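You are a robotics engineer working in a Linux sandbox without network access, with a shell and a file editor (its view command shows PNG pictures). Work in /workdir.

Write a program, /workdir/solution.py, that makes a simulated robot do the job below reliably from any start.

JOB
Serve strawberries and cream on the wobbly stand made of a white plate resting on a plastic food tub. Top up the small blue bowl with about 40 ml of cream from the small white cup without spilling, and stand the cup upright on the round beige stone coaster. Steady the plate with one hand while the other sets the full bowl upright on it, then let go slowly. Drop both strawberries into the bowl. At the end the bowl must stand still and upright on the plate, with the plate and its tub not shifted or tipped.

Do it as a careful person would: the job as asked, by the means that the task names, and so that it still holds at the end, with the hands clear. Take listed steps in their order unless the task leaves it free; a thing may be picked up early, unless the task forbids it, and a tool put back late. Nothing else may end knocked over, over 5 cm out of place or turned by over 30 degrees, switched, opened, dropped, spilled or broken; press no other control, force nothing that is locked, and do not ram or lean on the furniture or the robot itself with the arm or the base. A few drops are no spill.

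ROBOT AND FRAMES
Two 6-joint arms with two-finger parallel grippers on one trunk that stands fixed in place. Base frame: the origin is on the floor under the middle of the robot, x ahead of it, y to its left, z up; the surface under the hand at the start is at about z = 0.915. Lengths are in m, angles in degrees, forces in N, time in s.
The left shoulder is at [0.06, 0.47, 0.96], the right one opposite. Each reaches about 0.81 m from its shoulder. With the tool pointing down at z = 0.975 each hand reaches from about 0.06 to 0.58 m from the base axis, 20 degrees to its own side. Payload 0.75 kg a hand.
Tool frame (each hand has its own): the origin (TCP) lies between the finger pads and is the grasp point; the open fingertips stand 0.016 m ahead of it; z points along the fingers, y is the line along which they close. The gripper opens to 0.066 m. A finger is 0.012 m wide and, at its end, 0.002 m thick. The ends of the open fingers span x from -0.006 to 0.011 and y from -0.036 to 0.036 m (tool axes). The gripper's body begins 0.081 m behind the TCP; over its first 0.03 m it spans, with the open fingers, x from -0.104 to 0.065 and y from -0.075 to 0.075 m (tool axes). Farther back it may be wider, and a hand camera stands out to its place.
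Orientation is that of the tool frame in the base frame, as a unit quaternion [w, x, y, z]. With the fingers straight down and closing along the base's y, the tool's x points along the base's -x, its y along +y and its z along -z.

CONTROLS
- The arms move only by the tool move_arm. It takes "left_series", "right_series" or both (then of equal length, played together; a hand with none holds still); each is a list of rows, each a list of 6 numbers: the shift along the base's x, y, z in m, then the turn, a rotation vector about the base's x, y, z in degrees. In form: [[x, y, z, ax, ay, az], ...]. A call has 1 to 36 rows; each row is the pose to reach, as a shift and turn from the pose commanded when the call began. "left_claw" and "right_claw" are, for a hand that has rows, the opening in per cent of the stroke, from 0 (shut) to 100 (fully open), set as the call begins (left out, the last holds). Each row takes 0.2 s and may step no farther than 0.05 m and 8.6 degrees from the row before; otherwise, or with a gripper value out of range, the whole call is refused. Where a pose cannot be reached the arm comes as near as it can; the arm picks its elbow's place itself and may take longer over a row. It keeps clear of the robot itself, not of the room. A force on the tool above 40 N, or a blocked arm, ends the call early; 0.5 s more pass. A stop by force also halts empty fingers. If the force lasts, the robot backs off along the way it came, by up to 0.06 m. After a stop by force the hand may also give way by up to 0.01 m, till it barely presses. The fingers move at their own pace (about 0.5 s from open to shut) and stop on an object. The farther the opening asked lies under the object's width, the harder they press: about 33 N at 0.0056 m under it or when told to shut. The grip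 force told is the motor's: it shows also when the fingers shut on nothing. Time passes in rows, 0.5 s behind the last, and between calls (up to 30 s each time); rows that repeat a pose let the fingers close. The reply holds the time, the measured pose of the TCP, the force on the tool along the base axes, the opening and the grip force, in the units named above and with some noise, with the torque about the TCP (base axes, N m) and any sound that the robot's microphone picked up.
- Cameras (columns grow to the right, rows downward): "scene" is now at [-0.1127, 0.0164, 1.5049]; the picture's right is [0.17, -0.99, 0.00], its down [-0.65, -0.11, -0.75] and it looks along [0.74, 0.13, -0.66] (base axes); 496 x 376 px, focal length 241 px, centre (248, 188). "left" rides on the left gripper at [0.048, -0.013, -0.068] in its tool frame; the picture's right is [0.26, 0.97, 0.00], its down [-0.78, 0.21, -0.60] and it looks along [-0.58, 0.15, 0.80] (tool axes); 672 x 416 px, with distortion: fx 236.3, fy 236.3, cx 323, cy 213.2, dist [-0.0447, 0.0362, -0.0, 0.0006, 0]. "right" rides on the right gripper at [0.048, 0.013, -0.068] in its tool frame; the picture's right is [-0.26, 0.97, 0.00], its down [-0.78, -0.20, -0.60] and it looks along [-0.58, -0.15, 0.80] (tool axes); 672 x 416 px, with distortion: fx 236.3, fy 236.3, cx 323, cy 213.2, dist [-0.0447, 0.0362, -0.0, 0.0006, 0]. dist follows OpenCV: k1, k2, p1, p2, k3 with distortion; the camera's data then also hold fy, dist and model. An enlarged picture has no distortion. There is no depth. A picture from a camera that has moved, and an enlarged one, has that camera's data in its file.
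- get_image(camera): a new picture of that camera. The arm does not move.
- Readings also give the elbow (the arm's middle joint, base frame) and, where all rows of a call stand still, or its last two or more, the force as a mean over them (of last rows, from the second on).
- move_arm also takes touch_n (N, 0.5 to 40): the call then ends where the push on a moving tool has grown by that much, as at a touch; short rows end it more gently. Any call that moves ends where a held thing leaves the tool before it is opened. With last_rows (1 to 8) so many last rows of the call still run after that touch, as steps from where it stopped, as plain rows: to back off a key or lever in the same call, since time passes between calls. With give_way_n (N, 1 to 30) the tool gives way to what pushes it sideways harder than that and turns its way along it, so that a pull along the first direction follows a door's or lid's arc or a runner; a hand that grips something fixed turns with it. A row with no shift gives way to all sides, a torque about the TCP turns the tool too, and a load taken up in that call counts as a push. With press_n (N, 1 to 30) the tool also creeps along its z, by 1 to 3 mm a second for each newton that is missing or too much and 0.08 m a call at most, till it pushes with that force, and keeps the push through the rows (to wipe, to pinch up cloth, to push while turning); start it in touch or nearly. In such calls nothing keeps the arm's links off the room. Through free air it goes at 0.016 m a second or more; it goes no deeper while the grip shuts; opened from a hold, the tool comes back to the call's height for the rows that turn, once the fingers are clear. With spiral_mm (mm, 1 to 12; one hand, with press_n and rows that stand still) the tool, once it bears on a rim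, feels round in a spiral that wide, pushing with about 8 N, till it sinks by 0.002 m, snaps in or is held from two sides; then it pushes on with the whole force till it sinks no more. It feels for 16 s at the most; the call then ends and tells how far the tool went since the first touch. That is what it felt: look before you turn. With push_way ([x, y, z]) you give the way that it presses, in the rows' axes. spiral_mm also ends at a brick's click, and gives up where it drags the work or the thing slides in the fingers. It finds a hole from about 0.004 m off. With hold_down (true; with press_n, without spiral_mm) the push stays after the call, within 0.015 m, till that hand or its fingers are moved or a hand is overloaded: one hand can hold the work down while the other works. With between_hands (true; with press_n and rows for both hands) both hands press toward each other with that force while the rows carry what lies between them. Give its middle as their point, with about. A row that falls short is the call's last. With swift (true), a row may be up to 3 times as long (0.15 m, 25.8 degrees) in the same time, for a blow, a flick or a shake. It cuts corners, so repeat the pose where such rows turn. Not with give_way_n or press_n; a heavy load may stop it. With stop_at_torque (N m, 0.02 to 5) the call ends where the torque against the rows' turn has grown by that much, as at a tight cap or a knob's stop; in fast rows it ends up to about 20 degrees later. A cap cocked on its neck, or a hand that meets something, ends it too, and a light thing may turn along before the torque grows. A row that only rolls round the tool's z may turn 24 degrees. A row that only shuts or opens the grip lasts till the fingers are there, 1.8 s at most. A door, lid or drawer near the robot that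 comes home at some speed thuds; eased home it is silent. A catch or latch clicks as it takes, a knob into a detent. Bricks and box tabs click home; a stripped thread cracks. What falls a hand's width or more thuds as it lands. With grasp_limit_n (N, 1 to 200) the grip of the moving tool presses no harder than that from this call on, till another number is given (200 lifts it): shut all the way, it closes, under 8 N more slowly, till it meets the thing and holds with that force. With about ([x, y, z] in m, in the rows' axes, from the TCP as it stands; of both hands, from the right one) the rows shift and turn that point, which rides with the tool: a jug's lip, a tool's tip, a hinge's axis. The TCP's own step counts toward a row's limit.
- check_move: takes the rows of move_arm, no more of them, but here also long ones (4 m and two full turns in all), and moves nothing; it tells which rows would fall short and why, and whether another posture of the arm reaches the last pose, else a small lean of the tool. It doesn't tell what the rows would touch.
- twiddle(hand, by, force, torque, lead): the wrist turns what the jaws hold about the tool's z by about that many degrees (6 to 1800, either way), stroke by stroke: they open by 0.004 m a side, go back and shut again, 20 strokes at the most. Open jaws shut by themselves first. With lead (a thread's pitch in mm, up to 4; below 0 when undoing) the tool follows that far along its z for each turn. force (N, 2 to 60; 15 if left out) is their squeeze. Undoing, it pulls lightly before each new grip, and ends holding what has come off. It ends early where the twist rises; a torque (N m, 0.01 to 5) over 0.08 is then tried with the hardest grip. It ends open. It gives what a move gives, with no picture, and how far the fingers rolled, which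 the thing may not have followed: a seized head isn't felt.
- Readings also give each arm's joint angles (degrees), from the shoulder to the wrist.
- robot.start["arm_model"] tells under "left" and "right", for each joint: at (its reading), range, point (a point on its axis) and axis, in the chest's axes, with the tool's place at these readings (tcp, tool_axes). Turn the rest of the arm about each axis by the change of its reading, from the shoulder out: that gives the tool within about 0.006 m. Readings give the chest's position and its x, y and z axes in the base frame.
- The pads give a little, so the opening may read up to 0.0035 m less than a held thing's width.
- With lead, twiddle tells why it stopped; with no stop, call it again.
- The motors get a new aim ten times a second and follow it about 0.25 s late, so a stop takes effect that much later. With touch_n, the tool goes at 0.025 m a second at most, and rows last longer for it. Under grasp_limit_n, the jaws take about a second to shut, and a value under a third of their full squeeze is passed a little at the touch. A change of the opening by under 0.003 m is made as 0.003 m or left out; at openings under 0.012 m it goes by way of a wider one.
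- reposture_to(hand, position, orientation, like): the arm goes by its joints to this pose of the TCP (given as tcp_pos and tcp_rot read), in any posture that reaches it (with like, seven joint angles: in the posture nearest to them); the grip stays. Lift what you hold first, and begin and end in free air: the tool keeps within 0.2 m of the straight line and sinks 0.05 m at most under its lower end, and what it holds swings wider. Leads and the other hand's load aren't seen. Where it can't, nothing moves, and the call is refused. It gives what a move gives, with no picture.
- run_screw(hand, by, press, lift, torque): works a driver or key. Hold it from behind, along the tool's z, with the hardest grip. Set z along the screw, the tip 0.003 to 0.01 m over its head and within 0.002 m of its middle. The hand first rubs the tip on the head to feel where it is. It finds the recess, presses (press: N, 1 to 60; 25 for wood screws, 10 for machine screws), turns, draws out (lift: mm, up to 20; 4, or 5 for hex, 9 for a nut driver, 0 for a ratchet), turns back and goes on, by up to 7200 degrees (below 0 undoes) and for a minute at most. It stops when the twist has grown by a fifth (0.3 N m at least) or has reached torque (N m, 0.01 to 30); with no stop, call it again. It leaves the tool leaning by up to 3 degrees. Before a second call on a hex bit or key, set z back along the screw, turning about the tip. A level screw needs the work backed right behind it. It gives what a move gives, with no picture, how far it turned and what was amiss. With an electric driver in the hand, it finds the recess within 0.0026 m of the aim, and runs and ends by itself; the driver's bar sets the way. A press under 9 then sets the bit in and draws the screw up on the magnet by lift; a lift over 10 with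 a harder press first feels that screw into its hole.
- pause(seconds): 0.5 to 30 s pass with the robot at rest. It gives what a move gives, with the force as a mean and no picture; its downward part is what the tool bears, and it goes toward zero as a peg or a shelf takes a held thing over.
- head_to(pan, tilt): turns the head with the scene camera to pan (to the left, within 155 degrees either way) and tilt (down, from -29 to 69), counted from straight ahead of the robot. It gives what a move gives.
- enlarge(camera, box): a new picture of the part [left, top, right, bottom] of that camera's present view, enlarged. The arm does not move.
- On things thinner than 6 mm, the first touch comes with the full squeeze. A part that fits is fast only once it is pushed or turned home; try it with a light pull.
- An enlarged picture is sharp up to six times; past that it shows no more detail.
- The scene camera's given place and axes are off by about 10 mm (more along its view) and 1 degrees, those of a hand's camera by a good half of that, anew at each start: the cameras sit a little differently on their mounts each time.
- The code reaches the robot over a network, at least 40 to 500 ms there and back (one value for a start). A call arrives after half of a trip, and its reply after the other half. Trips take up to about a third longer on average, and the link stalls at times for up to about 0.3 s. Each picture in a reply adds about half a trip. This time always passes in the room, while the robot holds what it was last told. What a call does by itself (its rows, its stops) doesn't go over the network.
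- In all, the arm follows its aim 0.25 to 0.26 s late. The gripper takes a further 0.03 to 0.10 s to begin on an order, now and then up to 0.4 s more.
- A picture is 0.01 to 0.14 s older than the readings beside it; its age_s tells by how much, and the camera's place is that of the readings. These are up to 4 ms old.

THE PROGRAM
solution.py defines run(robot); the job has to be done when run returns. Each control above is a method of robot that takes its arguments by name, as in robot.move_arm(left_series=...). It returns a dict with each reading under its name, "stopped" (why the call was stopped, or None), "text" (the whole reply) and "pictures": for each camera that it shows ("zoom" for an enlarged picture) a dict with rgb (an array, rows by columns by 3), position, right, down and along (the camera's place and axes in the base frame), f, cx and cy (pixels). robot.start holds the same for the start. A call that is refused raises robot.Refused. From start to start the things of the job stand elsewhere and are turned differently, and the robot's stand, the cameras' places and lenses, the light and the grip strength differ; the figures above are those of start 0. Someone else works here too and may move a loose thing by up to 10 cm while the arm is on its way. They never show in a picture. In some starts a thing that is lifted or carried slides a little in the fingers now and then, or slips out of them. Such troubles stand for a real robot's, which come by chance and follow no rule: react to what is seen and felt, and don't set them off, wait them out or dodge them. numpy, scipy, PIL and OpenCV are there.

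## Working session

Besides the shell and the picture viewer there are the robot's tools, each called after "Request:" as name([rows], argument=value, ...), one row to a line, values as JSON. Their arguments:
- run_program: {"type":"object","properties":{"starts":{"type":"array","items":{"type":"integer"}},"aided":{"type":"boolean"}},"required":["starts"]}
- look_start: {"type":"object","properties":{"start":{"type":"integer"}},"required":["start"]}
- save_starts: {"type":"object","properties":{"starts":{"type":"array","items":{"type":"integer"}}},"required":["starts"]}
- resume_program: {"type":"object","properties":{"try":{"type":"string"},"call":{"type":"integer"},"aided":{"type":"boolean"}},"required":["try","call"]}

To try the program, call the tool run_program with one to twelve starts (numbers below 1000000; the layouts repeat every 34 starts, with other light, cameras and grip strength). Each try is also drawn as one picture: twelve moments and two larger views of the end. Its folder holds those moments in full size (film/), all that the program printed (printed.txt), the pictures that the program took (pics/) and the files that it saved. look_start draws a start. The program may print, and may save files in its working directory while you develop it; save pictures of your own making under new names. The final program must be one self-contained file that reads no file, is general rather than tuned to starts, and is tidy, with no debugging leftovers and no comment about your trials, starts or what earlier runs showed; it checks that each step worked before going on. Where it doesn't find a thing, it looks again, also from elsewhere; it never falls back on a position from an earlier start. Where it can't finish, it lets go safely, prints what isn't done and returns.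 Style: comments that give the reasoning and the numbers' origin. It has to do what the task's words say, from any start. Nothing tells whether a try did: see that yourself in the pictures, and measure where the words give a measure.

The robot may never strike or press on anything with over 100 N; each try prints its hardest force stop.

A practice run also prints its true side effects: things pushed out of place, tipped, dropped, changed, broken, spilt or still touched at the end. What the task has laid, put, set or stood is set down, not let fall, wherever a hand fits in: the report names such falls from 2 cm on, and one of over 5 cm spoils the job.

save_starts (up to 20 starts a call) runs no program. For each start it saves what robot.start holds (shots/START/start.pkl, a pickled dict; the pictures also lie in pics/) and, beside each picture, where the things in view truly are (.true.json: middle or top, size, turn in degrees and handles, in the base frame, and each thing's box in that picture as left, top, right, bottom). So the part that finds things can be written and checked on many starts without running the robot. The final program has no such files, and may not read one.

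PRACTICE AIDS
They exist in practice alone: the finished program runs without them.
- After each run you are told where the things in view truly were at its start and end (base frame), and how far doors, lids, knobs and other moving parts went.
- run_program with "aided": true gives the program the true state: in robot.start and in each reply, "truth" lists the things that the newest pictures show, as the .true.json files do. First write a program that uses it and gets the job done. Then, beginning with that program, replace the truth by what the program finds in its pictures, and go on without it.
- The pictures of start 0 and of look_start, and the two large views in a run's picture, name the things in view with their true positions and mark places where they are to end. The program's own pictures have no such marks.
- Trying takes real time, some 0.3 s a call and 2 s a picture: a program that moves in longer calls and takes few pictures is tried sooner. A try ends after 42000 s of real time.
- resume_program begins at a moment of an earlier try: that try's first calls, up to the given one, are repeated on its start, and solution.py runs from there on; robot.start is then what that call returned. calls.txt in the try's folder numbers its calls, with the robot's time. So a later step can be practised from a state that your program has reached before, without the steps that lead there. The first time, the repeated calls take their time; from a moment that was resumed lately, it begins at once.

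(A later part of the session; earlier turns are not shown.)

View /workdir/pics/a.png

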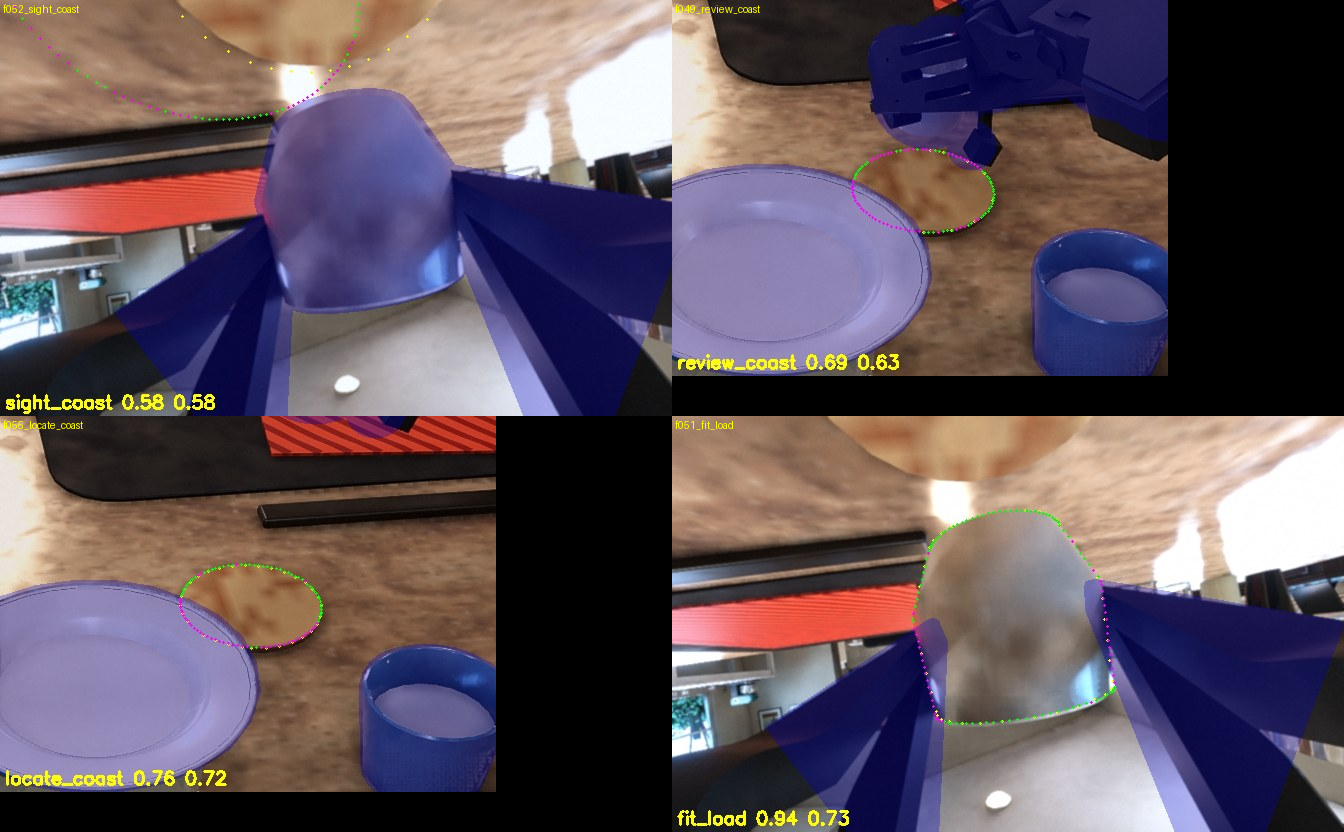

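```bash
cd /workdir && sed -n 1,175p runs/030_start116/log.txt | cut -c1-170
```

```text
[   0.0 c0] == survey (real 0)
[  13.5 c10]   f001 seek_plate sup 0.97 seen 1.00 exp 1.00 score 0.38/0.21 chi 2 d [-6.6  8.6  0.3] [-0.  -0.8  0.7 -0.4 -0. ]
[  13.5 c10]     located plate True [409.4 -35.4 978. ] vs truth [-0.6  4.6]
[  13.5 c12]   f002 seek_coast sup 0.96 seen 0.86 exp 0.86 score 0.30/0.29 chi 1 d [-4.2 -1.1  1.6] 
[  13.5 c12]     located coaster True [ 571.8 -165.1  915. ] vs truth [1.8 4.9]
[  13.5 c14]   f003 seek_bowl sup 0.92 seen 1.00 exp 1.00 score 0.33/0.08 chi 0 d [-7.9  2.1  1.2] 
[  13.5 c14]     located bowl True [ 416.1 -273.9  915. ] vs truth [1.1 4.1]
[  13.5 c16]   f004 seek_cup sup 0.60 seen 1.00 exp 1.00 score 0.22/0.08 chi 2 d [-16.7   4.9   2.9] 
[  13.5 c17]   f005 seek_cup sup 0.14 seen 1.00 exp 1.00 score 0.05/0.03 chi 0 d [-15.    5.5  -0.4] 
[  13.5 c18]   f006 seek_cup sup 0.21 seen 1.00 exp 1.00 score 0.05/0.04 chi 0 d [ 8.8  2.6 -0.9] 
[  13.5 c19]   f007 seek_cup sup 0.15 seen 1.00 exp 1.00 score 0.04/0.03 chi 0 d [ 2.6 -2.7  0. ] 
[  19.9 c23]   f008 seek_cup sup 0.55 seen 1.00 exp 1.00 score 0.19/0.07 chi 4 d [-13.7   4.6   3.7] 
[  19.9 c24]   f009 seek_cup sup 0.14 seen 1.00 exp 1.00 score 0.03/0.02 chi 0 d [-7.8 -2.7  1. ] 
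[  19.9 c25]   f010 seek_cup sup 0.17 seen 1.00 exp 0.93 score 0.04/0.03 chi 1 d [ 17.8 -24.   -0.1] 
[  19.9 c26]   f011 seek_cup sup 0.18 seen 1.00 exp 1.00 score 0.05/0.05 chi 0 d [ 2.9  0.8 -0.4] 
[  24.1 c30]   f012 seek_cup sup 0.62 seen 1.00 exp 1.00 score 0.22/0.08 chi 2 d [-12.9   5.4   2.7] 
[  24.1 c31]   f013 seek_cup sup 0.14 seen 1.00 exp 1.00 score 0.04/0.03 chi 0 d [-13.9  -1.7  -0.2] 
[  24.1 c32]   f014 seek_cup sup 0.14 seen 1.00 exp 1.00 score 0.04/0.04 chi 0 d [-5.2 -8.6  0.1] 
[  24.1 c33]   f015 seek_cup sup 0.14 seen 1.00 exp 1.00 score 0.03/0.02 chi 0 d [-5.3  9.1  0.3] 
[  27.9 c37]   f016 seek_cup sup 0.64 seen 1.00 exp 1.00 score 0.23/0.07 chi 2 d [-16.7   5.6   2.4] 
[  27.9 c38]   f017 seek_cup sup 0.13 seen 1.00 exp 1.00 score 0.03/0.03 chi 0 d [-11.6  -1.1   0.3] 
[  27.9 c39]   f018 seek_cup sup 0.14 seen 1.00 exp 0.88 score 0.04/0.03 chi 0 d [ 1.8 -8.1  0.6] 
[  27.9 c40]   f019 seek_cup sup 0.16 seen 1.00 exp 1.00 score 0.04/0.04 chi 0 d [-4.7 11.9 -0.4] 
[  31.9 c42]     located cup False None vs truth 
[  31.9 c44]   f020 seek_straw sup 0.88 seen 1.00 exp 1.00 score 0.33/0.33 chi 0 d [ 4.2  4.4 -0.8] 
[  31.9 c44]     located strawberry True [372.2 328.4 915. ] vs truth [2.2 8.4]
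[  31.9 c46]   f021 seek_straw sup 0.91 seen 1.00 exp 1.00 score 0.35/0.35 chi 0 d [ 3.  3. -1.] 
[  31.9 c46]     located strawberry True [403. 207. 915.] vs truth [3. 7.]
[  31.9 c48]   f022 find_television sup 0.86 seen 1.00 exp 1.00 score 0.32/0.00 chi 0 d [3.6 0.8 0. ] 
[  31.9 c48]     tv [  -3.8 -305.8] head [0.3 9.5 9. ] [ 0.3 -0.5  0.6]
[  31.9 c50]   f023 seek_cup sup 0.61 seen 1.00 exp 1.00 score 0.21/0.08 chi 2 d [-16.3   4.8   2.7] 
[  31.9 c51]   f024 seek_cup sup 0.18 seen 1.00 exp 1.00 score 0.05/0.03 chi 0 d [-13.7   7.2  -0.8] 
[  31.9 c52]   f025 seek_cup sup 0.13 seen 1.00 exp 1.00 score 0.03/0.03 chi 0 d [-4.9 -3.  -0.4] 
[  31.9 c53]   f026 seek_cup sup 0.20 seen 1.00 exp 1.00 score 0.05/0.04 chi 0 d [ 8.4  1.8 -0.5] 
[  38.4 c57]   f027 seek_cup sup 0.52 seen 1.00 exp 1.00 score 0.18/0.07 chi 3 d [-13.3   4.2   3.3] 
[  38.4 c58]   f028 seek_cup sup 0.12 seen 1.00 exp 1.00 score 0.03/0.02 chi 0 d [-7.5 -2.1  0.8] 
[  38.4 c59]   f029 seek_cup sup 0.14 seen 1.00 exp 0.93 score 0.04/0.02 chi 1 d [  8.8 -19.2   0.2] 
[  38.4 c60]   f030 seek_cup sup 0.18 seen 1.00 exp 1.00 score 0.06/0.05 chi 0 d [-13.2  -0.1  -0.3] 
[  42.6 c64]   f031 seek_cup sup 0.62 seen 1.00 exp 1.00 score 0.22/0.04 chi 2 d [-20.3   5.1   2.3] 
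[  42.6 c65]   f032 seek_cup sup 0.14 seen 1.00 exp 1.00 score 0.04/0.04 chi 0 d [-12.9  -2.3  -0. ] 
[  42.6 c66]   f033 seek_cup sup 0.15 seen 1.00 exp 1.00 score 0.04/0.04 chi 0 d [ 0.7  0.7 -0.2] 
[  42.6 c67]   f034 seek_cup sup 0.14 seen 1.00 exp 1.00 score 0.03/0.02 chi 0 d [-5.3 17.3  0.2] 
[  46.6 c71]   f035 seek_cup sup 0.61 seen 1.00 exp 1.00 score 0.22/0.07 chi 2 d [-16.6   5.5   2.3] 
[  46.6 c72]   f036 seek_cup sup 0.12 seen 1.00 exp 1.00 score 0.04/0.03 chi 0 d [-12.   -0.8   0.3] 
[  46.6 c73]   f037 seek_cup sup 0.15 seen 0.87 exp 0.88 score 0.04/0.03 chi 0 d [-3.1 -1.4 -0.2] 
[  46.6 c74]   f038 seek_cup sup 0.15 seen 1.00 exp 1.00 score 0.04/0.04 chi 0 d [-4.9  1.8 -0.1] 
[  50.5 c76]     located cup False None vs truth 
[  50.5 c76] == overlook right plate (real 203)
[  50.5 c76]     pick merit 0.74
[  52.0 c77]     grip r 0.0660 -> 0.066 0.0 tcp [ 194.1 -520.1 1145. ]
[  58.8 c78]     travel r to [ 288.3 -138.4 1149.6] [53. 80.] q [55.  5. 68. -1. 98.  3.] miss [ 2.5 -0.6  0. ] learnt [[0.1, 0.1], [-0.0, 0.0]]
[  58.8 c79]   f039 calibrate sup 1.00 seen 1.00 exp 1.00 score 0.39/0.05 chi 2 d [-5.2 -4.6 -1.5] [ 0.3 -0.2 -0.3]
[  58.8 c80]   f040 review_plate sup 0.95 seen 1.00 exp 1.00 score 0.37/0.36 chi 0 d [ 0.2  0.1 -0.2] 
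[  58.8 c81]   f041 sight_plate sup 0.97 seen 0.91 exp 0.90 score 0.34/0.34 chi 0 d [-0.2 -5.9 -0.9] [-0.1 -0.   0.   0.7 -0.9  0.6]
[  58.8 c81]     r error [-0.2 -5.9 -0.9] [-0.1 -0.   0.   0.7 -0.9  0.6] tcp [ 291.5 -140.5 1149.5] [56. 79.]
[  58.8 c83]   f042 seek_cup sup 0.94 seen 1.00 exp 1.00 score 0.31/0.06 chi 2 d [-23.7   5.5   2.3] 
[  58.8 c83] == tuck right (real 245)
[  67.9 c84]     travel r to [ 198.  -526.2 1142.3] [-21.  90.] q [-20. -37. 106.   0. 111.  -0.] miss [ 0.4  0.8 -0. ] learnt [[0.1, 0.1], [-0.1, 0.0]]
[  67.9 c84] == top_up_bowl (real 272)
[  67.9 c84] == read_level bowl  (real 272)
[  67.9 c85]   f043 portrait_bowl sup 0.94 seen 1.00 exp 1.00 score 0.34/0.34 chi 0 d [ 0.1 -0.   1. ] 
[  67.9 c85]     look_into bowl 0.026917581275638952
[  67.9 c85]     LEVEL bowl 26.92
[  67.9 c85] == read_level cup  (real 273)
[  67.9 c86]   f044 portrait_cup sup 0.59 seen 1.00 exp 1.00 score 0.21/0.03 chi 2 d [-8.7 -8.6  2.5] 
[  67.9 c86] == introduce right (real 274)
[  67.9 c86] == overlook right cup (real 274)
[  67.9 c86]     pick merit 0.52
[  69.7 c87]     grip r 0.0660 -> 0.066 0.0 tcp [ 198.2 -525.5 1142. ]
[  80.4 c89]     travel r to [ 455.3 -187.  1087.8] [-23.  70.] q [ 44.  21.  58. -18.  93.  64.] miss [-1.1  0.2 -4. ] learnt [[0.1, -0.3], [0.0, -0.4]]
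[  80.4 c90]   f045 review_coast sup 0.95 seen 0.86 exp 0.85 score 0.29/0.29 chi 1 d [-0.4  0.2  2. ] 
[  80.4 c91]   f046 review_bowl sup 0.96 seen 1.00 exp 1.00 score 0.35/0.35 chi 1 d [-0.6  0.2  1.6] 
[  80.4 c92]   f047 review_cup sup 0.71 seen 0.69 exp 0.75 score 0.17/0.03 chi 1 d [-7.6 -9.   1.4] 
[  80.4 c92] TROUBLE in overlook the cup has been moved
[  80.4 c92] == take_stock (real 328)
[  80.4 c92] == tuck left (real 328)
[  80.4 c92] == tuck right (real 328)
[  88.8 c93]     travel r to [ 198.  -526.2 1142.3] [-21.  90.] q [-20. -36. 105.   0. 111.  -0.] miss [ 1.9 -0.9  2.5] learnt [[-0.2, -0.1], [-0.1, 0.1]]
[  88.8 c94]   f048 locate_plate sup 0.94 seen 1.00 exp 1.00 score 0.36/0.36 chi 0 d [0.  0.1 0.1] 
[  88.8 c94]     located plate True [409.4 -35.3 978. ] vs truth [-0.6  4.7]
[  88.8 c95]   f049 locate_coast sup 0.93 seen 0.86 exp 0.85 score 0.29/0.29 chi 1 d [-0.4  0.2  1.9] 
[  88.8 c95]     located coaster True [ 571.4 -164.9  915. ] vs truth [1.4 5.1]
[  88.8 c96]   f050 locate_bowl sup 0.94 seen 1.00 exp 1.00 score 0.34/0.34 chi 0 d [ 0.2 -0.1  1. ] 
[  88.8 c96]     located bowl True [ 416.3 -273.9  915. ] vs truth [1.3 4.1]
[  88.8 c97]   f051 locate_cup sup 0.58 seen 1.00 exp 1.00 score 0.21/0.19 chi 2 d [-1.2  0.5  2.7] 
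[  88.8 c99]   f052 seek_cup sup 0.60 seen 1.00 exp 1.00 score 0.21/0.08 chi 2 d [-16.6   5.    2.8] 
[  88.8 c100]   f053 seek_cup sup 0.16 seen 1.00 exp 1.00 score 0.05/0.02 chi 0 d [-13.8   7.3  -0.9] 
[  88.8 c101]   f054 seek_cup sup 0.13 seen 1.00 exp 1.00 score 0.03/0.03 chi 0 d [-5.3 -2.4  0.1] 
[  88.8 c102]   f055 seek_cup sup 0.21 seen 1.00 exp 1.00 score 0.05/0.05 chi 0 d [ 8.9  2.3 -0.8] 
[  93.6 c106]   f056 seek_cup sup 0.52 seen 1.00 exp 1.00 score 0.18/0.07 chi 4 d [-13.8   4.6   3.8] 
[  93.6 c107]   f057 seek_cup sup 0.12 seen 1.00 exp 1.00 score 0.03/0.02 chi 0 d [-7.4 -1.5  0.4] 
[  93.6 c108]   f058 seek_cup sup 0.15 seen 1.00 exp 0.93 score 0.04/0.03 chi 1 d [ 14.9 -22.   -0.2] 
[  93.6 c109]   f059 seek_cup sup 0.19 seen 1.00 exp 1.00 score 0.06/0.05 chi 1 d [-19.4  -0.   -0.8] 
[  97.6 c113]   f060 seek_cup sup 0.62 seen 1.00 exp 1.00 score 0.22/0.04 chi 2 d [-20.3   5.1   2.2] 
[  97.6 c114]   f061 seek_cup sup 0.15 seen 1.00 exp 1.00 score 0.04/0.04 chi 0 d [-13.6  -1.7  -0.3] 
[  97.6 c115]   f062 seek_cup sup 0.15 seen 1.00 exp 1.00 score 0.04/0.04 chi 0 d [-4.5 -7.8 -0.2] 
[  97.6 c116]   f063 seek_cup sup 0.19 seen 1.00 exp 1.00 score 0.05/0.03 chi 1 d [19.5 17.   0.1] 
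[ 101.6 c120]   f064 seek_cup sup 0.64 seen 1.00 exp 1.00 score 0.23/0.07 chi 2 d [-16.9   5.6   2.5] 
[ 101.6 c121]   f065 seek_cup sup 0.14 seen 1.00 exp 1.00 score 0.04/0.03 chi 0 d [-11.6  -1.1   0.1] 
[ 101.6 c122]   f066 seek_cup sup 0.15 seen 0.98 exp 0.87 score 0.04/0.03 chi 0 d [ -6. -10.   0.] 
[ 101.6 c123]   f067 seek_cup sup 0.15 seen 1.00 exp 1.00 score 0.04/0.04 chi 0 d [ 2.5 -0.  -0.3] 
[ 105.3 c125]     located cup False [ 600.7 -295.5  915. ] vs truth [2.7 4.5]
[ 105.3 c126]   f068 locate_straw sup 0.91 seen 1.00 exp 1.00 score 0.35/0.35 chi 0 d [ 0.   0.2 -1.1] 
[ 105.3 c126]     located strawberry True [403.  207.1 915. ] vs truth [3.  7.1]
[ 105.3 c127]   f069 locate_straw sup 0.89 seen 1.00 exp 1.00 score 0.34/0.34 chi 0 d [-0.1  0.  -0.8] 
[ 105.3 c127]     located strawberry True [372.1 328.4 915. ] vs truth [2.1 8.4]
[ 105.3 c127] == top_up_bowl (real 438)
[ 105.3 c128]   f070 locate_cup sup 0.56 seen 1.00 exp 1.00 score 0.20/0.18 chi 2 d [-1.   0.4  2.6] 
[ 105.3 c130]   f071 seek_cup sup 0.60 seen 1.00 exp 1.00 score 0.21/0.07 chi 2 d [-16.7   4.9   2.9] 
[ 105.3 c131]   f072 seek_cup sup 0.18 seen 1.00 exp 1.00 score 0.06/0.03 chi 0 d [-13.8   7.5  -0.8] 
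[ 105.3 c132]   f073 seek_cup sup 0.22 seen 1.00 exp 1.00 score 0.05/0.05 chi 0 d [ 8.5  1.9 -0.6] 
[ 105.3 c133]   f074 seek_cup sup 0.14 seen 1.00 exp 1.00 score 0.04/0.04 chi 0 d [-5.9 -3.4  0.7] 
[ 110.0 c137]   f075 seek_cup sup 0.52 seen 1.00 exp 1.00 score 0.18/0.07 chi 3 d [-13.7   4.4   3.6] 
[ 110.0 c138]   f076 seek_cup sup 0.13 seen 1.00 exp 1.00 score 0.03/0.02 chi 0 d [-7.3 -2.8  0.7] 
[ 110.0 c139]   f077 seek_cup sup 0.19 seen 1.00 exp 1.00 score 0.06/0.06 chi 0 d [-14.6  -0.1   0.2] 
[ 110.0 c140]   f078 seek_cup sup 0.17 seen 1.00 exp 1.00 score 0.04/0.04 chi 1 d [23.6  9.5  0.1] 
[ 114.2 c144]   f079 seek_cup sup 0.60 seen 1.00 exp 1.00 score 0.22/0.04 chi 2 d [-20.6   5.2   2.5] 
[ 114.2 c145]   f080 seek_cup sup 0.14 seen 1.00 exp 1.00 score 0.04/0.03 chi 0 d [-13.7  -2.   -0. ] 
[ 114.2 c146]   f081 seek_cup sup 0.14 seen 1.00 exp 1.00 score 0.04/0.04 chi 0 d [ 0.5  0.5 -0. ] 
[ 114.2 c147]   f082 seek_cup sup 0.64 seen 1.00 exp 1.00 score 0.23/0.03 chi 2 d [ 11.4 -10.8   2.5] 
[ 118.2 c151]   f083 seek_cup sup 0.62 seen 1.00 exp 1.00 score 0.22/0.08 chi 2 d [-16.9   5.6   2.6] 
[ 118.2 c152]   f084 seek_cup sup 0.13 seen 1.00 exp 1.00 score 0.03/0.03 chi 0 d [-11.5  -1.    0.3] 
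[ 118.2 c153]   f085 seek_cup sup 0.15 seen 1.00 exp 0.88 score 0.04/0.03 chi 0 d [ 2.3 -7.6  0. ] 
[ 118.2 c154]   f086 seek_cup sup 0.19 seen 1.00 exp 1.00 score 0.04/0.04 chi 0 d [ 7.6 -2.9  0.7] 
[ 122.1 c156]     located cup False [ 600.7 -295.5  915. ] vs truth [2.7 4.5]
[ 122.1 c156] == overlook right plate (real 516)
[ 122.1 c156]     pick merit 0.73
[ 123.5 c157]     grip r 0.0660 -> 0.066 0.0 tcp [ 198.5 -526.8 1145.7]
[ 130.8 c158]     travel r to [ 319.1 -166.1 1149.6] [68. 80.] q [ 49.   5.  67.   3.  99. -18.] miss [-0.8 -0.9  1. ] learnt [[-0.1, -0.3], [0.2, 0.0]]
[ 130.8 c159]   f087 review_plate sup 0.95 seen 1.00 exp 1.00 score 0.37/0.37 chi 0 d [ 0.  -0.1 -0.1] 
[ 130.8 c160]   f088 sight_plate sup 0.95 seen 0.90 exp 0.90 score 0.33/0.33 chi 0 d [ 0.2  0.2 -0. ] [-0.1  0.1  0.   0.2 -0.3  0.4]
[ 130.8 c160]     r error [-0.  -5.6 -1. ] [-0.2  0.1  0.   0.9 -1.2  1. ] tcp [ 319.3 -164.4 1150.6] [67. 79.]
[ 130.8 c162]   f089 seek_cup sup 0.93 seen 0.96 exp 1.00 score 0.30/0.04 chi 0 d [-9.1 -3.7  1.2] 
[ 130.8 c162] == tuck right (real 559)
[ 140.0 c163]     travel r to [ 198.2 -526.  1142.2] [-21.  90.] q [-21. -37. 106.   0. 111.  -0.] miss [-1.7 -0.6 -0.3] learnt [[-0.0, -0.3], [0.2, -0.1]]
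[ 140.0 c163] == read_level bowl  (real 580)
[ 140.0 c164]   f090 portrait_bowl sup 0.93 seen 1.00 exp 1.00 score 0.34/0.33 chi 0 d [-0.2  0.1  1.2] 
[ 140.0 c164]     look_into bowl 0.02687531010070358
[ 140.0 c164]     LEVEL bowl 26.88
[ 140.0 c164] == read_level cup  (real 581)
[ 140.0 c165]   f091 portrait_cup sup 0.60 seen 1.00 exp 1.00 score 0.21/0.04 chi 2 d [-7.6 -7.3  2.8] 
[ 140.0 c165] == introduce right (real 583)
[ 140.0 c165] == overlook right cup (real 583)
[ 140.0 c165]     pick merit 0.52
[ 141.8 c166]     grip r 0.0660 -> 0.066 0.1 tcp [ 196.3 -526.6 1141.9]
[ 152.4 c168]     travel r to [ 453.9 -188.2 1087.8] [-23.  70.] q [ 44.  21.  59. -18.  92.  64.] miss [-1.5  1.6 -2.9] learnt [[-0.1, -0.2], [0.1, -0.3]]
[ 152.4 c169]   f092 review_coast sup 0.95 seen 0.86 exp 0.84 score 0.29/0.29 chi 1 d [ 0.1 -0.1  1.9] 
[ 152.4 c170]   f093 review_bowl sup 0.95 seen 1.00 exp 1.00 score 0.35/0.35 chi 1 d [-0.9  0.3  1.8] 
[ 152.4 c171]   f094 review_cup sup 0.73 seen 0.69 exp 0.74 score 0.17/0.02 chi 1 d [-6.6 -7.7  1.7] 
[ 152.4 c171] TROUBLE in overlook the cup has been moved
[ 152.4 c171] == take_stock (real 624)
[ 152.4 c171] == tuck left (real 624)
[ 152.4 c171] == tuck right (real 624)
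[ 160.5 c172]     travel r to [ 198.2 -526.  1142.2] [-21.  90.] q [-20. -37. 106.  -0. 111.  -0.] miss [ 0.9 -0.3  0.4] learnt [[-0.0, -0.2], [0.2, -0.2]]
[ 160.5 c173]   f095 locate_plate sup 0.95 seen 1.00 exp 1.00 score 0.37/0.37 chi 0 d [ 0.1 -0.1 -0.1] 
[ 160.5 c173]     located plate True [409.5 -35.4 978. ] vs truth [-0.5  4.6]
[ 160.5 c174]   f096 locate_coast sup 0.93 seen 0.86 exp 0.84 score 0.29/0.29 chi 1 d [ 0.2 -0.2  1.7] 
[ 160.5 c174]     located coaster True [ 571.6 -165.1  915. ] vs truth [1.6 4.9]
[ 160.5 c175]   f097 locate_bowl sup 0.92 seen 1.00 exp 1.00 score 0.33/0.33 chi 0 d [-0.2  0.1  1.2] 
[ 160.5 c175]     located bowl True [ 416.1 -273.9  915. ] vs truth [1.1 4.1]
[ 160.5 c176]   f098 locate_cup sup 0.60 seen 1.00 exp 1.00 score 0.21/0.19 chi 3 d [-1.5  0.6  3.3] 
[ 160.5 c178]   f099 seek_cup sup 0.56 seen 1.00 exp 1.00 score 0.19/0.05 chi 2 d [-24.4   4.9   2.6] 
[ 160.5 c179]   f100 seek_cup sup 0.14 seen 1.00 exp 1.00 score 0.03/0.03 chi 0 d [10.1  4.8  0.4] 
[ 160.5 c180]   f101 seek_cup sup 0.13 seen 1.00 exp 1.00 score 0.04/0.03 chi 0 d [-4.6 -0.8 -0.8] 
[ 160.5 c181]   f102 seek_cup sup 0.18 seen 1.00 exp 1.00 score 0.05/0.03 chi 0 d [-0.7 -5.7 -0.5] 
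[ 165.4 c185]   f103 seek_cup sup 0.54 seen 1.00 exp 1.00 score 0.18/0.08 chi 4 d [-13.8   4.5   3.7] 
[ 165.4 c186]   f104 seek_cup sup 0.12 seen 1.00 exp 1.00 score 0.03/0.02 chi 0 d [-7.4 -2.   0.7] 
[ 165.4 c187]   f105 seek_cup sup 0.18 seen 1.00 exp 1.00 score 0.05/0.05 chi 0 d [ 2.   0.7 -0.5] 
[ 165.4 c188]   f106 seek_cup sup 0.18 seen 0.87 exp 0.90 score 0.03/0.03 chi 0 d [-5.6  3.4  0. ] 
[ 169.7 c192]   f107 seek_cup sup 0.61 seen 1.00 exp 1.00 score 0.22/0.04 chi 2 d [-20.6   5.3   2.5] 
[ 169.7 c193]   f108 seek_cup sup 0.16 seen 1.00 exp 1.00 score 0.04/0.03 chi 0 d [-13.6  -1.9  -0.2] 
[ 169.7 c194]   f109 seek_cup sup 0.63 seen 1.00 exp 1.00 score 0.23/0.02 chi 2 d [ 11.  -10.5   2.7] 
[ 169.7 c195]   f110 seek_cup sup 0.16 seen 1.00 exp 1.00 score 0.05/0.05 chi 0 d [ 0.5  0.9 -0.2] 
[ 173.8 c199]   f111 seek_cup sup 0.63 seen 1.00 exp 1.00 score 0.22/0.08 chi 2 d [-16.4   5.4   2.2] 
[ 173.8 c200]   f112 seek_cup sup 0.13 seen 1.00 exp 1.00 score 0.04/0.03 chi 0 d [-11.9  -0.8   0.4] 
```

```bash
cd /workdir && cat dev/p2_vision.py
```

```text
# ------------------------------------------------------------------ vision

# Colour measures, as weights on the logarithms of red, green and blue. Their
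# steps across an edge do not depend on exposure or colour cast.
LIGHT = (0.33, 0.34, 0.33)
DARK = (-0.2, -0.2, -0.2)
WHITE = (-0.4, 0, 1)
COOL = (-1, 0, 1)
TEAL = (-1, 0.5, 0.5)
RED = (0.6, -0.3, -0.3)
BEIGE = (-0.6, 2.4, -1.4)
# Where the background is unknown, a fourth figure lets a change of any kind count, unless the measure rises.
ANY = (0, 0, 0, 1)
ANY_BUT_TEAL = (*TEAL, 1)  # the cream's edge has teal outside it, so it can't pass for the bowl's outline


class View:
    """An undistorted picture and the place of its camera."""

    def __init__(self, picture):
        self.rgb = picture["rgb"]
        self.logs = np.log(cv2.GaussianBlur(self.rgb.astype(np.float32), (0, 0), 0.8) + 12)
        self.eye = np.array(picture["position"], float)
        self.axes = Rotation.from_matrix([picture[k] for k in ("right", "down", "along")]).as_matrix()
        self.focal = picture["f"]
        self.centre = np.array([picture["cx"], picture["cy"]]) - 0.5
        self.size = np.array(self.rgb.shape[1::-1])
        self.covered = np.zeros(self.rgb.shape[:2], np.uint8)  # where the robot is in the way

    def placed(self, eye, axes):
        view = copy.copy(self)
        view.eye, view.axes = eye, axes
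        return view

    def moved(self, change, pivot):
        """The camera shifted by change[:3] and turned by change[3:] about the pivot."""
        rot = spin(change[3:])
        return self.placed(pivot + change[:3] + rot @ (self.eye - pivot), self.axes @ rot.T)

    def depth(self, points):
        return (points - self.eye) @ self.axes[Z]

    def project(self, points):
        local = (points - self.eye) @ self.axes.T
        return local[..., :2] / np.maximum(local[..., 2:], 1e-3) * self.focal + self.centre

    def shows(self, pixels):
        inside = np.all((pixels > 2) & (pixels < self.size - 3), -1)
        return inside & (sample(self.covered, pixels) == 0)

    def cover(self, points, border):
        """Mark the hull of these points, and a border round it, as hidden."""
        points = points[self.depth(points) > 0.005]
        if len(points) > 2:
            hull = cv2.convexHull(np.clip(self.project(points), -2e4, 2e4).astype(np.int32))
            width = 2 * border * self.focal / np.median(self.depth(points))
            cv2.fillConvexPoly(self.covered, hull, 1)
            cv2.polylines(self.covered, [hull], True, 1, int(np.clip(width, 1, 100)))

    def cover_balls(self, centres, radii):
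        depths = self.depth(centres)
        for pixel, depth, radius in zip(self.project(centres), depths, radii):
            if depth > 0.1:
                cv2.circle(self.covered, tuple(int(v) for v in pixel), int(radius * self.focal / depth), 1, -1)


def sample(image, pixels):
    """The image's values at any array of pixel places."""
    places = np.clip(pixels, -1, 1e4).astype(np.float32).reshape(len(pixels), -1, 2)
    values = cv2.remap(image, places, None, cv2.INTER_LINEAR, borderMode=cv2.BORDER_REPLICATE)
    return values.reshape(pixels.shape[:-1] + image.shape[2:])


# An edge is (colour measure, points, tangents, outward directions); the
# measure is higher on its inner side. A model is a function that gives the
# edges which show from an eye's place.

def segment(colour, start, end, outward, count):
    start, end = np.array(start, float), np.array(end, float)
    return (colour, np.linspace(start, end, count), np.tile(end - start, (count, 1)), np.tile(outward, (count, 1)))


def arc(colour, radius, height, angles, inward=False):
    out = heading(angles)
    return colour, out * radius + UP * height, heading(angles + np.pi / 2), -out if inward else out


ROUGH = 0.00025  # how far a true outline strays from its model, unless a shape says more


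class Round:
    """An upright round thing, given by (radius, height) pairs from its foot up."""

    def __init__(self, name, profile, colour, rim=None, glazed=False, rough=ROUGH):
        self.name, self.profile, self.colour, self.rough = name, np.array(profile), colour, rough
        self.rim = rim  # inner radius of a rim that shows as a light ring
        self.glazed = glazed
        self.radius = self.profile[:, 0].max()
        self.top_radius, self.height = profile[-1]
        self.size = np.hypot(self.radius, self.height / 2)

    def edges(self, eye, spacing=None):
        """The outline: it runs where faces toward the eye meet faces away from it."""
        count = int(2 * np.pi * self.radius / spacing) if spacing else 96
        angles = bearing(eye) + 2 * np.pi * np.arange(count) / count
        if self.glazed and eye[Z] - self.height > np.tan(rad(60)) * (apart(eye, 0) - self.top_radius):
            # From so steeply above, the wall mirrors what is around it, and only the rim shows.
            return [arc(self.colour, self.top_radius, self.height, angles)]
        facing = np.full(count, eye[Z] < 0)
        edges = []
        for (r0, z0), (r1, z1) in zip(self.profile[:-1], self.profile[1:]):
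            flare = (r1 - r0) / (z1 - z0)
            limit = (r0 + flare * (eye[Z] - z0)) / max(apart(eye, 0), 1e-6)
            below, facing = facing, np.cos(angles - bearing(eye)) > limit
            if abs(limit) < 1:
                steps = max(1, int((z1 - z0) * count / (2 * np.pi * self.radius)))
                ends = [np.array([r0, 0, z0]) + np.array([r1 - r0, 0, z1 - z0]) * f
                        for f in (0.45 / steps, 1 - 0.5 / steps)]
                for rot in turn(Z, bearing(eye) + np.array([-1, 1]) * np.arccos(limit)):
                    edges.append(segment(self.colour, rot @ ends[0], rot @ ends[1], rot @ [1, 0, -flare], steps))
            edges.append(self.crease(r0, z0, angles[facing != below], eye))
        from_above = eye[Z] > self.height
        if self.rim and eye[Z] > self.height + 0.15 * apart(eye, 0):
            edges.append(arc(LIGHT, self.top_radius, self.height, angles))
            edges.append(arc(LIGHT, self.rim, self.height, angles, inward=True))
        else:
            edges.append(self.crease(self.top_radius, self.height, angles[facing != from_above], eye))
        return edges

    def held_edges(self, eye):
        """The outline before any background; where glaze makes it faint, also the 3 mm wide rim's near edge."""
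        edges = [(ANY_BUT_TEAL if self.glazed else ANY, *edge[1:]) for edge in self.edges(eye)]
        if self.glazed and eye[Z] > self.height:
            half = np.arccos(min(self.top_radius / apart(eye, 0), 1))
            near = bearing(eye) + np.arange(-half, half, np.pi / 48)
            edges.append(arc(self.colour, self.top_radius - 0.003, self.height, near, inward=True))
        return edges

    def crease(self, radius, height, angles, eye):
        colour, points, tangents, _ = arc(self.colour, radius, height, angles)
        return colour, points, tangents, points - UP * self.height / 2

    def at(self, foot, rot=np.eye(3), held=False):
        edges = self.held_edges if held else self.edges
        return lambda eye: [(colour, foot + points @ rot.T, tangents @ rot.T, outward @ rot.T)
                            for colour, points, tangents, outward in edges((eye - foot) @ rot)]

    def surface(self, foot, rot=np.eye(3)):
        rings = [arc(None, r, z, np.arange(24) * np.pi / 12)[1] for r, z in self.profile]
        return foot + np.concatenate(rings) @ rot.T


# The things' shapes, measured by fitting these outlines to close pictures.
CUP = Round("cup", [(0.022, 0), (0.030, 0.020), (0.028, 0.050)], COOL, rim=0.0248)
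BOWL = Round("bowl", [(0.0357, 0), (0.0437, 0.060)], TEAL, glazed=True, rough=0.00035)
COASTER = Round("coaster", [(0.049, 0.006), (0.049, 0.007)], BEIGE, rough=0.0004)
PLATE = Round("plate", [(0.092, 0.0165), (0.092, 0.0195)], WHITE, rough=0.00035)
BERRY = Round("strawberry", [(0.010, 0), (0.0162, 0.006), (0.0155, 0.017), (0.0035, 0.036)], RED, rough=0.0009)
# One that has slipped from the fingers may lie any way round, so it counts as a rough ball.
FALLEN_BERRY = Round("strawberry", [(0.007, 0), (0.0155, 0.008), (0.0155, 0.020), (0.007, 0.029)], RED, rough=0.0017)
TUB_HEIGHT = 0.063  # with its lid; the plate's foot is this far above the counter
TUB_RADIUS = 0.082  # to the lid's corners
PLATE_FLOOR = 0.0065  # above the plate's foot
FLANGE_SLOPE = rad(13.5)
BOWL_FLARE = np.arctan2(BOWL.top_radius - BOWL.profile[0, 0], BOWL.height)
BOWL_WALL = 0.002
# The vessels' hollows, as (radius, height) pairs.
BOWL_INSIDE = BOWL.profile - [BOWL_WALL, 0]
CUP_INSIDE = np.array([(0.020, 0.003), (0.0268, 0.020), (CUP.rim, CUP.height)])


def inner_radius(inside, height):
    return np.interp(height, inside[:, 1], inside[:, 0])


def volume(inside, low, high):
    return np.pi * np.mean(inner_radius(inside, np.linspace(low, high, 50)) ** 2) * (high - low)


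def television_edges(corner):
    """Left and lower edge of the screen; corner is on the counter below them."""
    return lambda eye: [
        segment(DARK, corner + [0.012, 0, 0.07], corner + [0.012, 0, 0.2], [0, 1, 0], 25),
        segment(DARK, corner + [-0.012, -0.004, 0.04], corner + [-0.012, -0.2, 0.04], -UP, 25)]


def television_blocks(corner, leeway):
    """Screen, power button, the bulge on its back and its left foot, measured in pictures."""
    return [block(corner, [-0.014, -0.58, 0.04], [0.014, 0.003, 0.362], 0.028 + leeway),
            block(corner, [-0.008, 0, 0.08], [0.008, 0.012, 0.1], 0.028 + leeway),
            block(corner, [-0.047, -0.50, 0.055], [0, -0.08, 0.228], 0.028 + leeway),
            block(corner, [-0.097, -0.04, 0], [0.097, -0.008, 0.016], 0.015 + leeway),
            block(corner, [-0.055, -0.05, 0], [0.055, -0.02, 0.045], 0.015 + leeway)]


def finger_corners(sign, opening):
    """Corners of a finger's end, and the directions of its long edges."""
    y = sign * opening / 2
    return (np.array([0.0083, y, TIP]), np.array([-0.0014, y, TIP]),
            np.array([0.214, sign * 0.42, -1]), np.array([-0.34, sign * 0.09, -1]))


def finger_edges(opening):
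    edges = []
    for sign in (-1, 1):
        near, far, outer, inner = finger_corners(sign, opening)
        back = near + [0, sign * 0.002, 0]
        edges += [segment(DARK, back + 0.002 * outer, back + 0.014 * outer, [1, 0.3 * sign, 0.5], 10),
                  segment(DARK, 0.85 * near + 0.15 * far, 0.15 * near + 0.85 * far, [0, -sign, 0], 8),
                  segment(DARK, far + 0.002 * inner, far + 0.014 * inner, [0, -sign, 0], 10)]
    return lambda eye: edges


def finger_hull(sign, opening):
    near, far, outer, inner = finger_corners(sign, opening)
    inner_face = [1, 0, 1]
    return np.array([near, far, near + [0, sign * 0.002, 0], near + 0.05 * outer, far + 0.07 * inner,
                     near + 0.05 * outer * inner_face, far + 0.07 * inner * inner_face])


def trace(view, model):
    """The model's points that show: colours, places, pixels and outward normals."""
    edges = model(view.eye)
    colours = np.concatenate([np.tile((*edge[0], 0)[:4], (len(edge[1]), 1)) for edge in edges])
    points, tangents, outward = (np.concatenate([edge[k] for edge in edges]) for k in (1, 2, 3))
    pixels = view.project(points)
    along = view.project(points + 1e-4 * tangents) - pixels
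    normals = along[:, ::-1] * [1, -1] / (np.linalg.norm(along, axis=1, keepdims=True) + 1e-12)
    normals *= np.sign(np.sum(normals * (view.project(points + 1e-4 * outward) - pixels), 1))[:, None]
    ahead = view.depth(points) > 0.02
    return colours[ahead], points[ahead], pixels[ahead], normals[ahead]


def step(colours, inner, outer):
    """How far each point's own colour measure falls from inner to outer; points run along the first axis."""
    fall = inner - outer
    own = np.einsum("pc,pkc->pk", colours[:, :3], fall)
    return np.where(colours[:, 3:], np.sqrt(np.mean(fall ** 2, -1)) + 2 * np.minimum(own, 0), own)


def match_outline(view, colours, pixels, normals, reach, gap):
    """Where the outline, shifted up to reach and scaled a little, has most contrast."""
    steps = np.arange(-int(reach / gap) - 1, int(reach / gap) + 2) * gap
    shifts = np.stack(np.meshgrid(steps, steps), -1).reshape(-1, 2)
    shifts = shifts[np.linalg.norm(shifts, axis=1) <= reach + gap / 2]
    some = slice(None, None, 1 + len(pixels) // 110)
    middle = pixels.mean(0)
    best = (-np.inf, pixels)
    for scale in 1.035 ** np.array([0, -1, 1, -2, 2, -3, 3, -4, 4]):
        scaled = middle + (pixels - middle) * scale
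        spots, across = scaled[some, None] + shifts, gap * normals[some, None]
        inner, outer, beyond = (sample(view.logs, spots + k * across) for k in (-1, 1, 2))
        # The step must last beyond the edge: a thin line is no outline.
        contrast = np.minimum(step(colours[some], inner, outer), step(colours[some], inner, beyond))
        score = (np.clip(contrast, -0.1, 0.2) * view.shows(spots)).mean(0)
        if score.max() > best[0]:
            best = (score.max(), scaled + shifts[score.argmax()])
    return best[1]


def nearest_edges(view, colours, pixels, normals, reach, per_mm):
    """Distance along each normal to a falling edge, and its height; that is 0 where there is none."""
    line = int(3 + 1.6 * per_mm)  # half the width, in samples, of the painted line on the plate's rim
    offsets = np.arange(-int(2 * reach) - 3 - 2 * line, int(2 * reach) + 4 + 2 * line) / 2
    spots = pixels[:, None] + normals[:, None] * offsets[:, None]
    along = normals[:, None, ::-1] * [1, -1]
    profile = sum(sample(view.logs, spots + k * along) for k in (-1, 0, 1)) / 3
    on_plate = np.all(colours[:, :3] == WHITE)
    if on_plate:
        profile = ndimage.grey_closing(profile, (1, 2 * line + 1, 1))
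    profile = profile[:, 2 * line:-2 * line]
    fall = step(colours, profile[:, :-4], profile[:, 4:])
    before, here, after = fall[:, :-2], fall[:, 1:-1], fall[:, 2:]
    offsets = offsets[2 * line + 3:-2 * line - 3]
    peaks = (here >= before) & (here > after) & (here > (0.04 if on_plate else 0.015))
    # Strength counts, but a faint edge close by beats a strong one far off.
    score = peaks * np.sqrt(np.clip(here, 0, 0.3)) * np.exp(-0.8 * (offsets / reach) ** 2)
    pick = np.arange(len(pixels)), score.argmax(1)
    a, b, c = before[pick], here[pick], after[pick]
    distance = offsets[pick[1]] + 0.25 * (a - c) / np.minimum(a - 2 * b + c, -1e-9) * peaks[pick]
    return distance, b * peaks[pick] * view.shows(pixels + normals * distance[:, None])


class Fit:
    """Fits a camera's place to a model's edges: one step of a Kalman filter.

    view_of maps a parameter vector to a placed view; mean and cov are what was
    known of it before. The outline is sought within `search` pixels, `tries` times.
    Afterwards `seen` is the share of the outline that shows, and `expected` the share
    that was to show; `support` is the share of the seen points that lie on an edge;
    `score` also weighs how strong these edges are; `surprise` is the squared
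    distance from the prior, in standard deviations.
    """

    def __init__(self, view_of, model, mean, cov, search, rough=ROUGH, tries=1):
        self.view_of, self.model, self.prior, self.prior_info = view_of, model, mean, np.linalg.inv(cov)
        self.mean, self.cov = mean, cov
        self.support = self.seen = self.expected = self.score = self.score_unmoved = self.surprise = 0.0
        view = view_of(mean)
        _, points, pixels, _ = trace(view, model)
        if len(points) < 12:
            return
        self.seen = self.expected = view.shows(pixels).mean()
        self.per_mm = 1e-3 * view.focal / np.median(view.depth(points))
        self.noise = max(0.6, 1000 * rough * self.per_mm)  # in pixels
        self.fine = 2.4 * self.noise
        gap = max(1.3 * self.per_mm, self.fine)
        self.settle(mean, 1.5 * self.fine)
        self.score_unmoved = self.score
        # A search only shifts and scales the outline; places drawn from the prior give it other shapes.
        draws = np.random.default_rng(0).multivariate_normal(mean, cov, tries - 1)
        for start in [mean, *draws]:
            self.search(start, search, max(gap, search / 20))
            self.search(self.mean, 4 * gap, gap)
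            if self.support > 0.85:
                break

    def search(self, mean, reach, gap):
        view = self.view_of(mean)
        colours, points, pixels, normals = trace(view, self.model)
        if len(points) >= 12:
            targets = match_outline(view, colours, pixels, normals, reach, gap)
            shown = view.shows(targets)
            self.settle(self.solve(mean, points[shown], targets[shown], normals[shown], 2 * gap)[0], 3 * gap)

    def settle(self, mean, first_reach):
        """Draw the outline to ever nearer edges; keep the result if it is the best so far."""
        for reach in np.geomspace(first_reach, self.fine, 6):
            view = self.view_of(mean)
            colours, points, pixels, normals = trace(view, self.model)
            if len(points) < 12:
                return
            distance, height = nearest_edges(view, colours, pixels, normals, reach, self.per_mm)
            found = height > 0
            if found.sum() < 10:
                return
            mean, cov = self.solve(mean, points[found], (pixels + normals * distance[:, None])[found],
                                   normals[found], reach / 3)
        shown = view.shows(pixels)
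        height = height * shown * (np.abs(distance) < 0.7 * self.fine)
        score = np.sqrt(np.minimum(height, 0.15)).mean()
        surprise = (mean - self.prior) @ self.prior_info @ (mean - self.prior)
        if score > self.score and surprise < 30:  # far beyond chance for the five things that an outline tells
            self.mean, self.cov, self.score, self.surprise = mean, cov, score, surprise
            self.seen, self.support = shown.mean(), np.count_nonzero(height) / max(shown.sum(), 1)

    def solve(self, mean, points, targets, normals, tolerance):
        def misses(x):
            return np.sum((self.view_of(x).project(points) - targets) * normals, 1)

        for _ in range(3):
            miss = misses(mean)
            slope = np.stack([(misses(mean + 1e-6 * e) - miss) / 1e-6 for e in np.eye(len(mean))], 1)
            # Neighbouring points err alike, so only every fourth counts as news.
            weight = 0.25 / self.noise ** 2 / (1 + (miss / tolerance) ** 2)
            cov = np.linalg.inv(self.prior_info + slope.T @ (slope * weight[:, None]))
            mean = mean - cov @ (self.prior_info @ (mean - self.prior) + slope.T @ (weight * miss))
        return mean, cov

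    def holds(self, support, seen=0.35):
        return self.support >= support and self.seen >= seen


def spread(*sigmas):
    return np.diag(np.square(sigmas))


def fit_standing(view, model, search, rough=ROUGH):
    """The fit of a thing that stands upright at a known height; it gives the thing's shift."""
    return Fit(lambda x: view.placed(view.eye - x, view.axes), model, np.zeros(3), spread(0.03, 0.03, 0.002),
               search, rough)


def cream_level(view, foot, inside):
    """Height of the cream's edge on a vessel's far wall, or None where that is hidden.

    The cream is lighter than either vessel's wall. The median along the wall
    is not misled by drops that cling to it.
    """
    rim_radius, rim_height = inside[-1]
    heights = np.arange(0.005, rim_height - 0.003, 0.00025)
    angles = bearing(foot - view.eye) + rad(np.linspace(-45, 45, 31))
    wall = foot + heading(angles)[:, None] * inner_radius(inside, heights)[:, None] + UP * heights[:, None]
    at_rim = wall + (view.eye - wall) * ((rim_height - heights) / (view.eye[Z] - foot[Z] - heights))[:, None]
    pixels = view.project(wall)
    shown = view.shows(pixels) & (apart(at_rim, foot) < rim_radius - 0.001)
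    light = np.ma.masked_array(sample(view.logs, pixels) @ LIGHT, ~shown)
    fall = light[:, :-8] - light[:, 8:]
    fall = np.ma.median(fall, 0).filled(0) * (fall.count(0) >= 10)
    near = slice(max(fall.argmax() - 8, 0), fall.argmax() + 9)
    if fall.max() < 0.05 or not fall[near].all():
        return None
    return np.average(heights[4:-4][near], weights=np.maximum(fall[near] - fall.max() / 3, 0))


def count_berries(view, bowl_foot):
    """How many strawberries show through the bowl's mouth, on a grid of millimetres across it."""
    steps = np.arange(-45, 46) / 1000
    mouth = bowl_foot + np.stack(np.meshgrid(steps, steps, BOWL.height), -1)[:, :, 0]
    pixels = view.project(mouth)
    inside = view.shows(pixels) & (apart(mouth, bowl_foot) < BOWL.top_radius - 2 * BOWL_WALL)
    if not inside.any():
        return 0
    light, cool = (sample(view.logs, pixels) @ colour for colour in (LIGHT, COOL))
    cream = inside & (light >= np.percentile(light[inside], 75))
    red = inside & (cool < np.median(cool[cream]) - 0.4)
    blobs = cv2.connectedComponentsWithStats(red.astype(np.uint8))[2][1:]
    # Behind the near wall, one still shows over 100 square millimetres; two that touch are longer than one.
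    return sum(1 + (max(width, height) > 45) for _, _, width, height, area in blobs if area > 60)


def band(values, low, high, soft):
    return np.clip((values - low) / soft + 0.5, 0, 1) * np.clip((high - values) / soft + 0.5, 0, 1)


def counter_grid(height, step):
    """Places on the part of the counter that the arms can reach."""
    x, y = np.meshgrid(np.arange(0.24, 0.86, step), np.arange(-0.66, 0.66, step), indexing="ij")
    return np.stack([x, y, np.full_like(x, height)], -1)


def likeness(view, thing):
    """How much each pixel looks like the thing, from 0 to 1.

    Colours are taken against the counter's own, which removes exposure and
    colour cast. The bands enclose what the things showed in varied light.
    """
    pixels = view.project(counter_grid(COUNTER, 0.02).reshape(-1, 3))
    logs = sample(view.logs, pixels)[view.shows(pixels)]
    counter = np.median(logs[logs.mean(1) > np.median(logs.mean(1)) - 0.3], 0)
    # In an overexposed picture, pale things can differ from the counter only by what is left up to white.
    gain = 0.25 / np.clip(np.log(255 + 12) - counter.min(), 0.06, 0.25) if thing in (PLATE, CUP, COASTER) else 1
    red, green, blue = np.moveaxis(gain * (view.logs - counter), -1, 0)
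    light, warm, yellow = (red + green + blue) / 3, red - blue, green - (red + blue) / 2
    if thing is PLATE:
        return band(light, 0.08, 9, 0.1) * band(warm, -9, -0.16, 0.1)
    if thing is CUP:
        return band(light, -0.45, 9, 0.2) * band(warm, -0.5, -0.12, 0.08)
    if thing is BOWL:
        return band(light, -1.3, 0, 0.2) * band(warm, -9, -0.35, 0.15) * band(yellow, 0.04, 9, 0.04)
    if thing is COASTER:
        return band(light, -0.3, 9, 0.2) * band(warm, -0.12, 0.45, 0.08) * band(yellow, 0.028, 9, 0.03)
    if thing in (BERRY, FALLEN_BERRY):
        return band(warm, 0.5, 9, 0.3) * band(light, -1.2, 9, 0.2)
    return band(light, -9, -1.1, 0.4)  # the television


def peaks(grid, score, least, separation, count):
    found = []
    score = score.copy()
    while len(found) < count and score.max() > least:
        found.append(grid.reshape(-1, 3)[score.argmax()])
        score[apart(grid, found[-1]) < separation] = -1
    return found


def candidates(view, thing, height):
    """Likely feet of the thing: its colour inside its outline, and not around it."""
    like = cv2.GaussianBlur(likeness(view, thing).astype(np.float32), (0, 0), 0.7)
    feet = counter_grid(height, 0.008)
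    eye = view.eye - feet.mean((0, 1))
    edges = thing.edges(np.array([apart(eye, 0), 0, eye[Z]]), thing.radius / 4)
    outline = np.concatenate([edge[1] for edge in (edges[:-1] if thing.rim else edges)])
    middle = UP * thing.profile[:, 1].mean()
    to_eye = flip(turn(Z, bearing(view.eye - feet)))

    def share(scale):
        pixels = view.project(feet[..., None, :] + (middle + (outline - middle) * scale) @ to_eye)
        return (sample(like, pixels) * view.shows(pixels)).mean(-1)

    border = 0.008 / thing.radius
    # Nothing red lies close to a strawberry, whereas the corner of a red mat has red beside it.
    strictness = 4 if thing.colour is RED else 1
    score = (share(1 - min(border, 0.35)) + share(0.6)) / 2 - strictness * share(1 + 1.4 * border)
    return peaks(feet, score, 0.15, 0.035, 4)


def television_corner(view):
    """The screen's lower left corner: dark right of and above it, light around it."""
    like = likeness(view, None).astype(np.float32)
    corners = counter_grid(COUNTER, 0.006)
    score = 1.0
    for _, points, _, outward in television_edges(np.zeros(3))(view.eye):
        inner, outer = (sample(like, view.project(corners[..., None, :] + (points + k * outward)[::2]))
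                        for k in (-0.012, 0.012))
        score = score * np.maximum(inner - outer, 0).mean(-1)
    found = peaks(corners, score, 0.2, 0.05, 1)
    return found[0] if found else None
```

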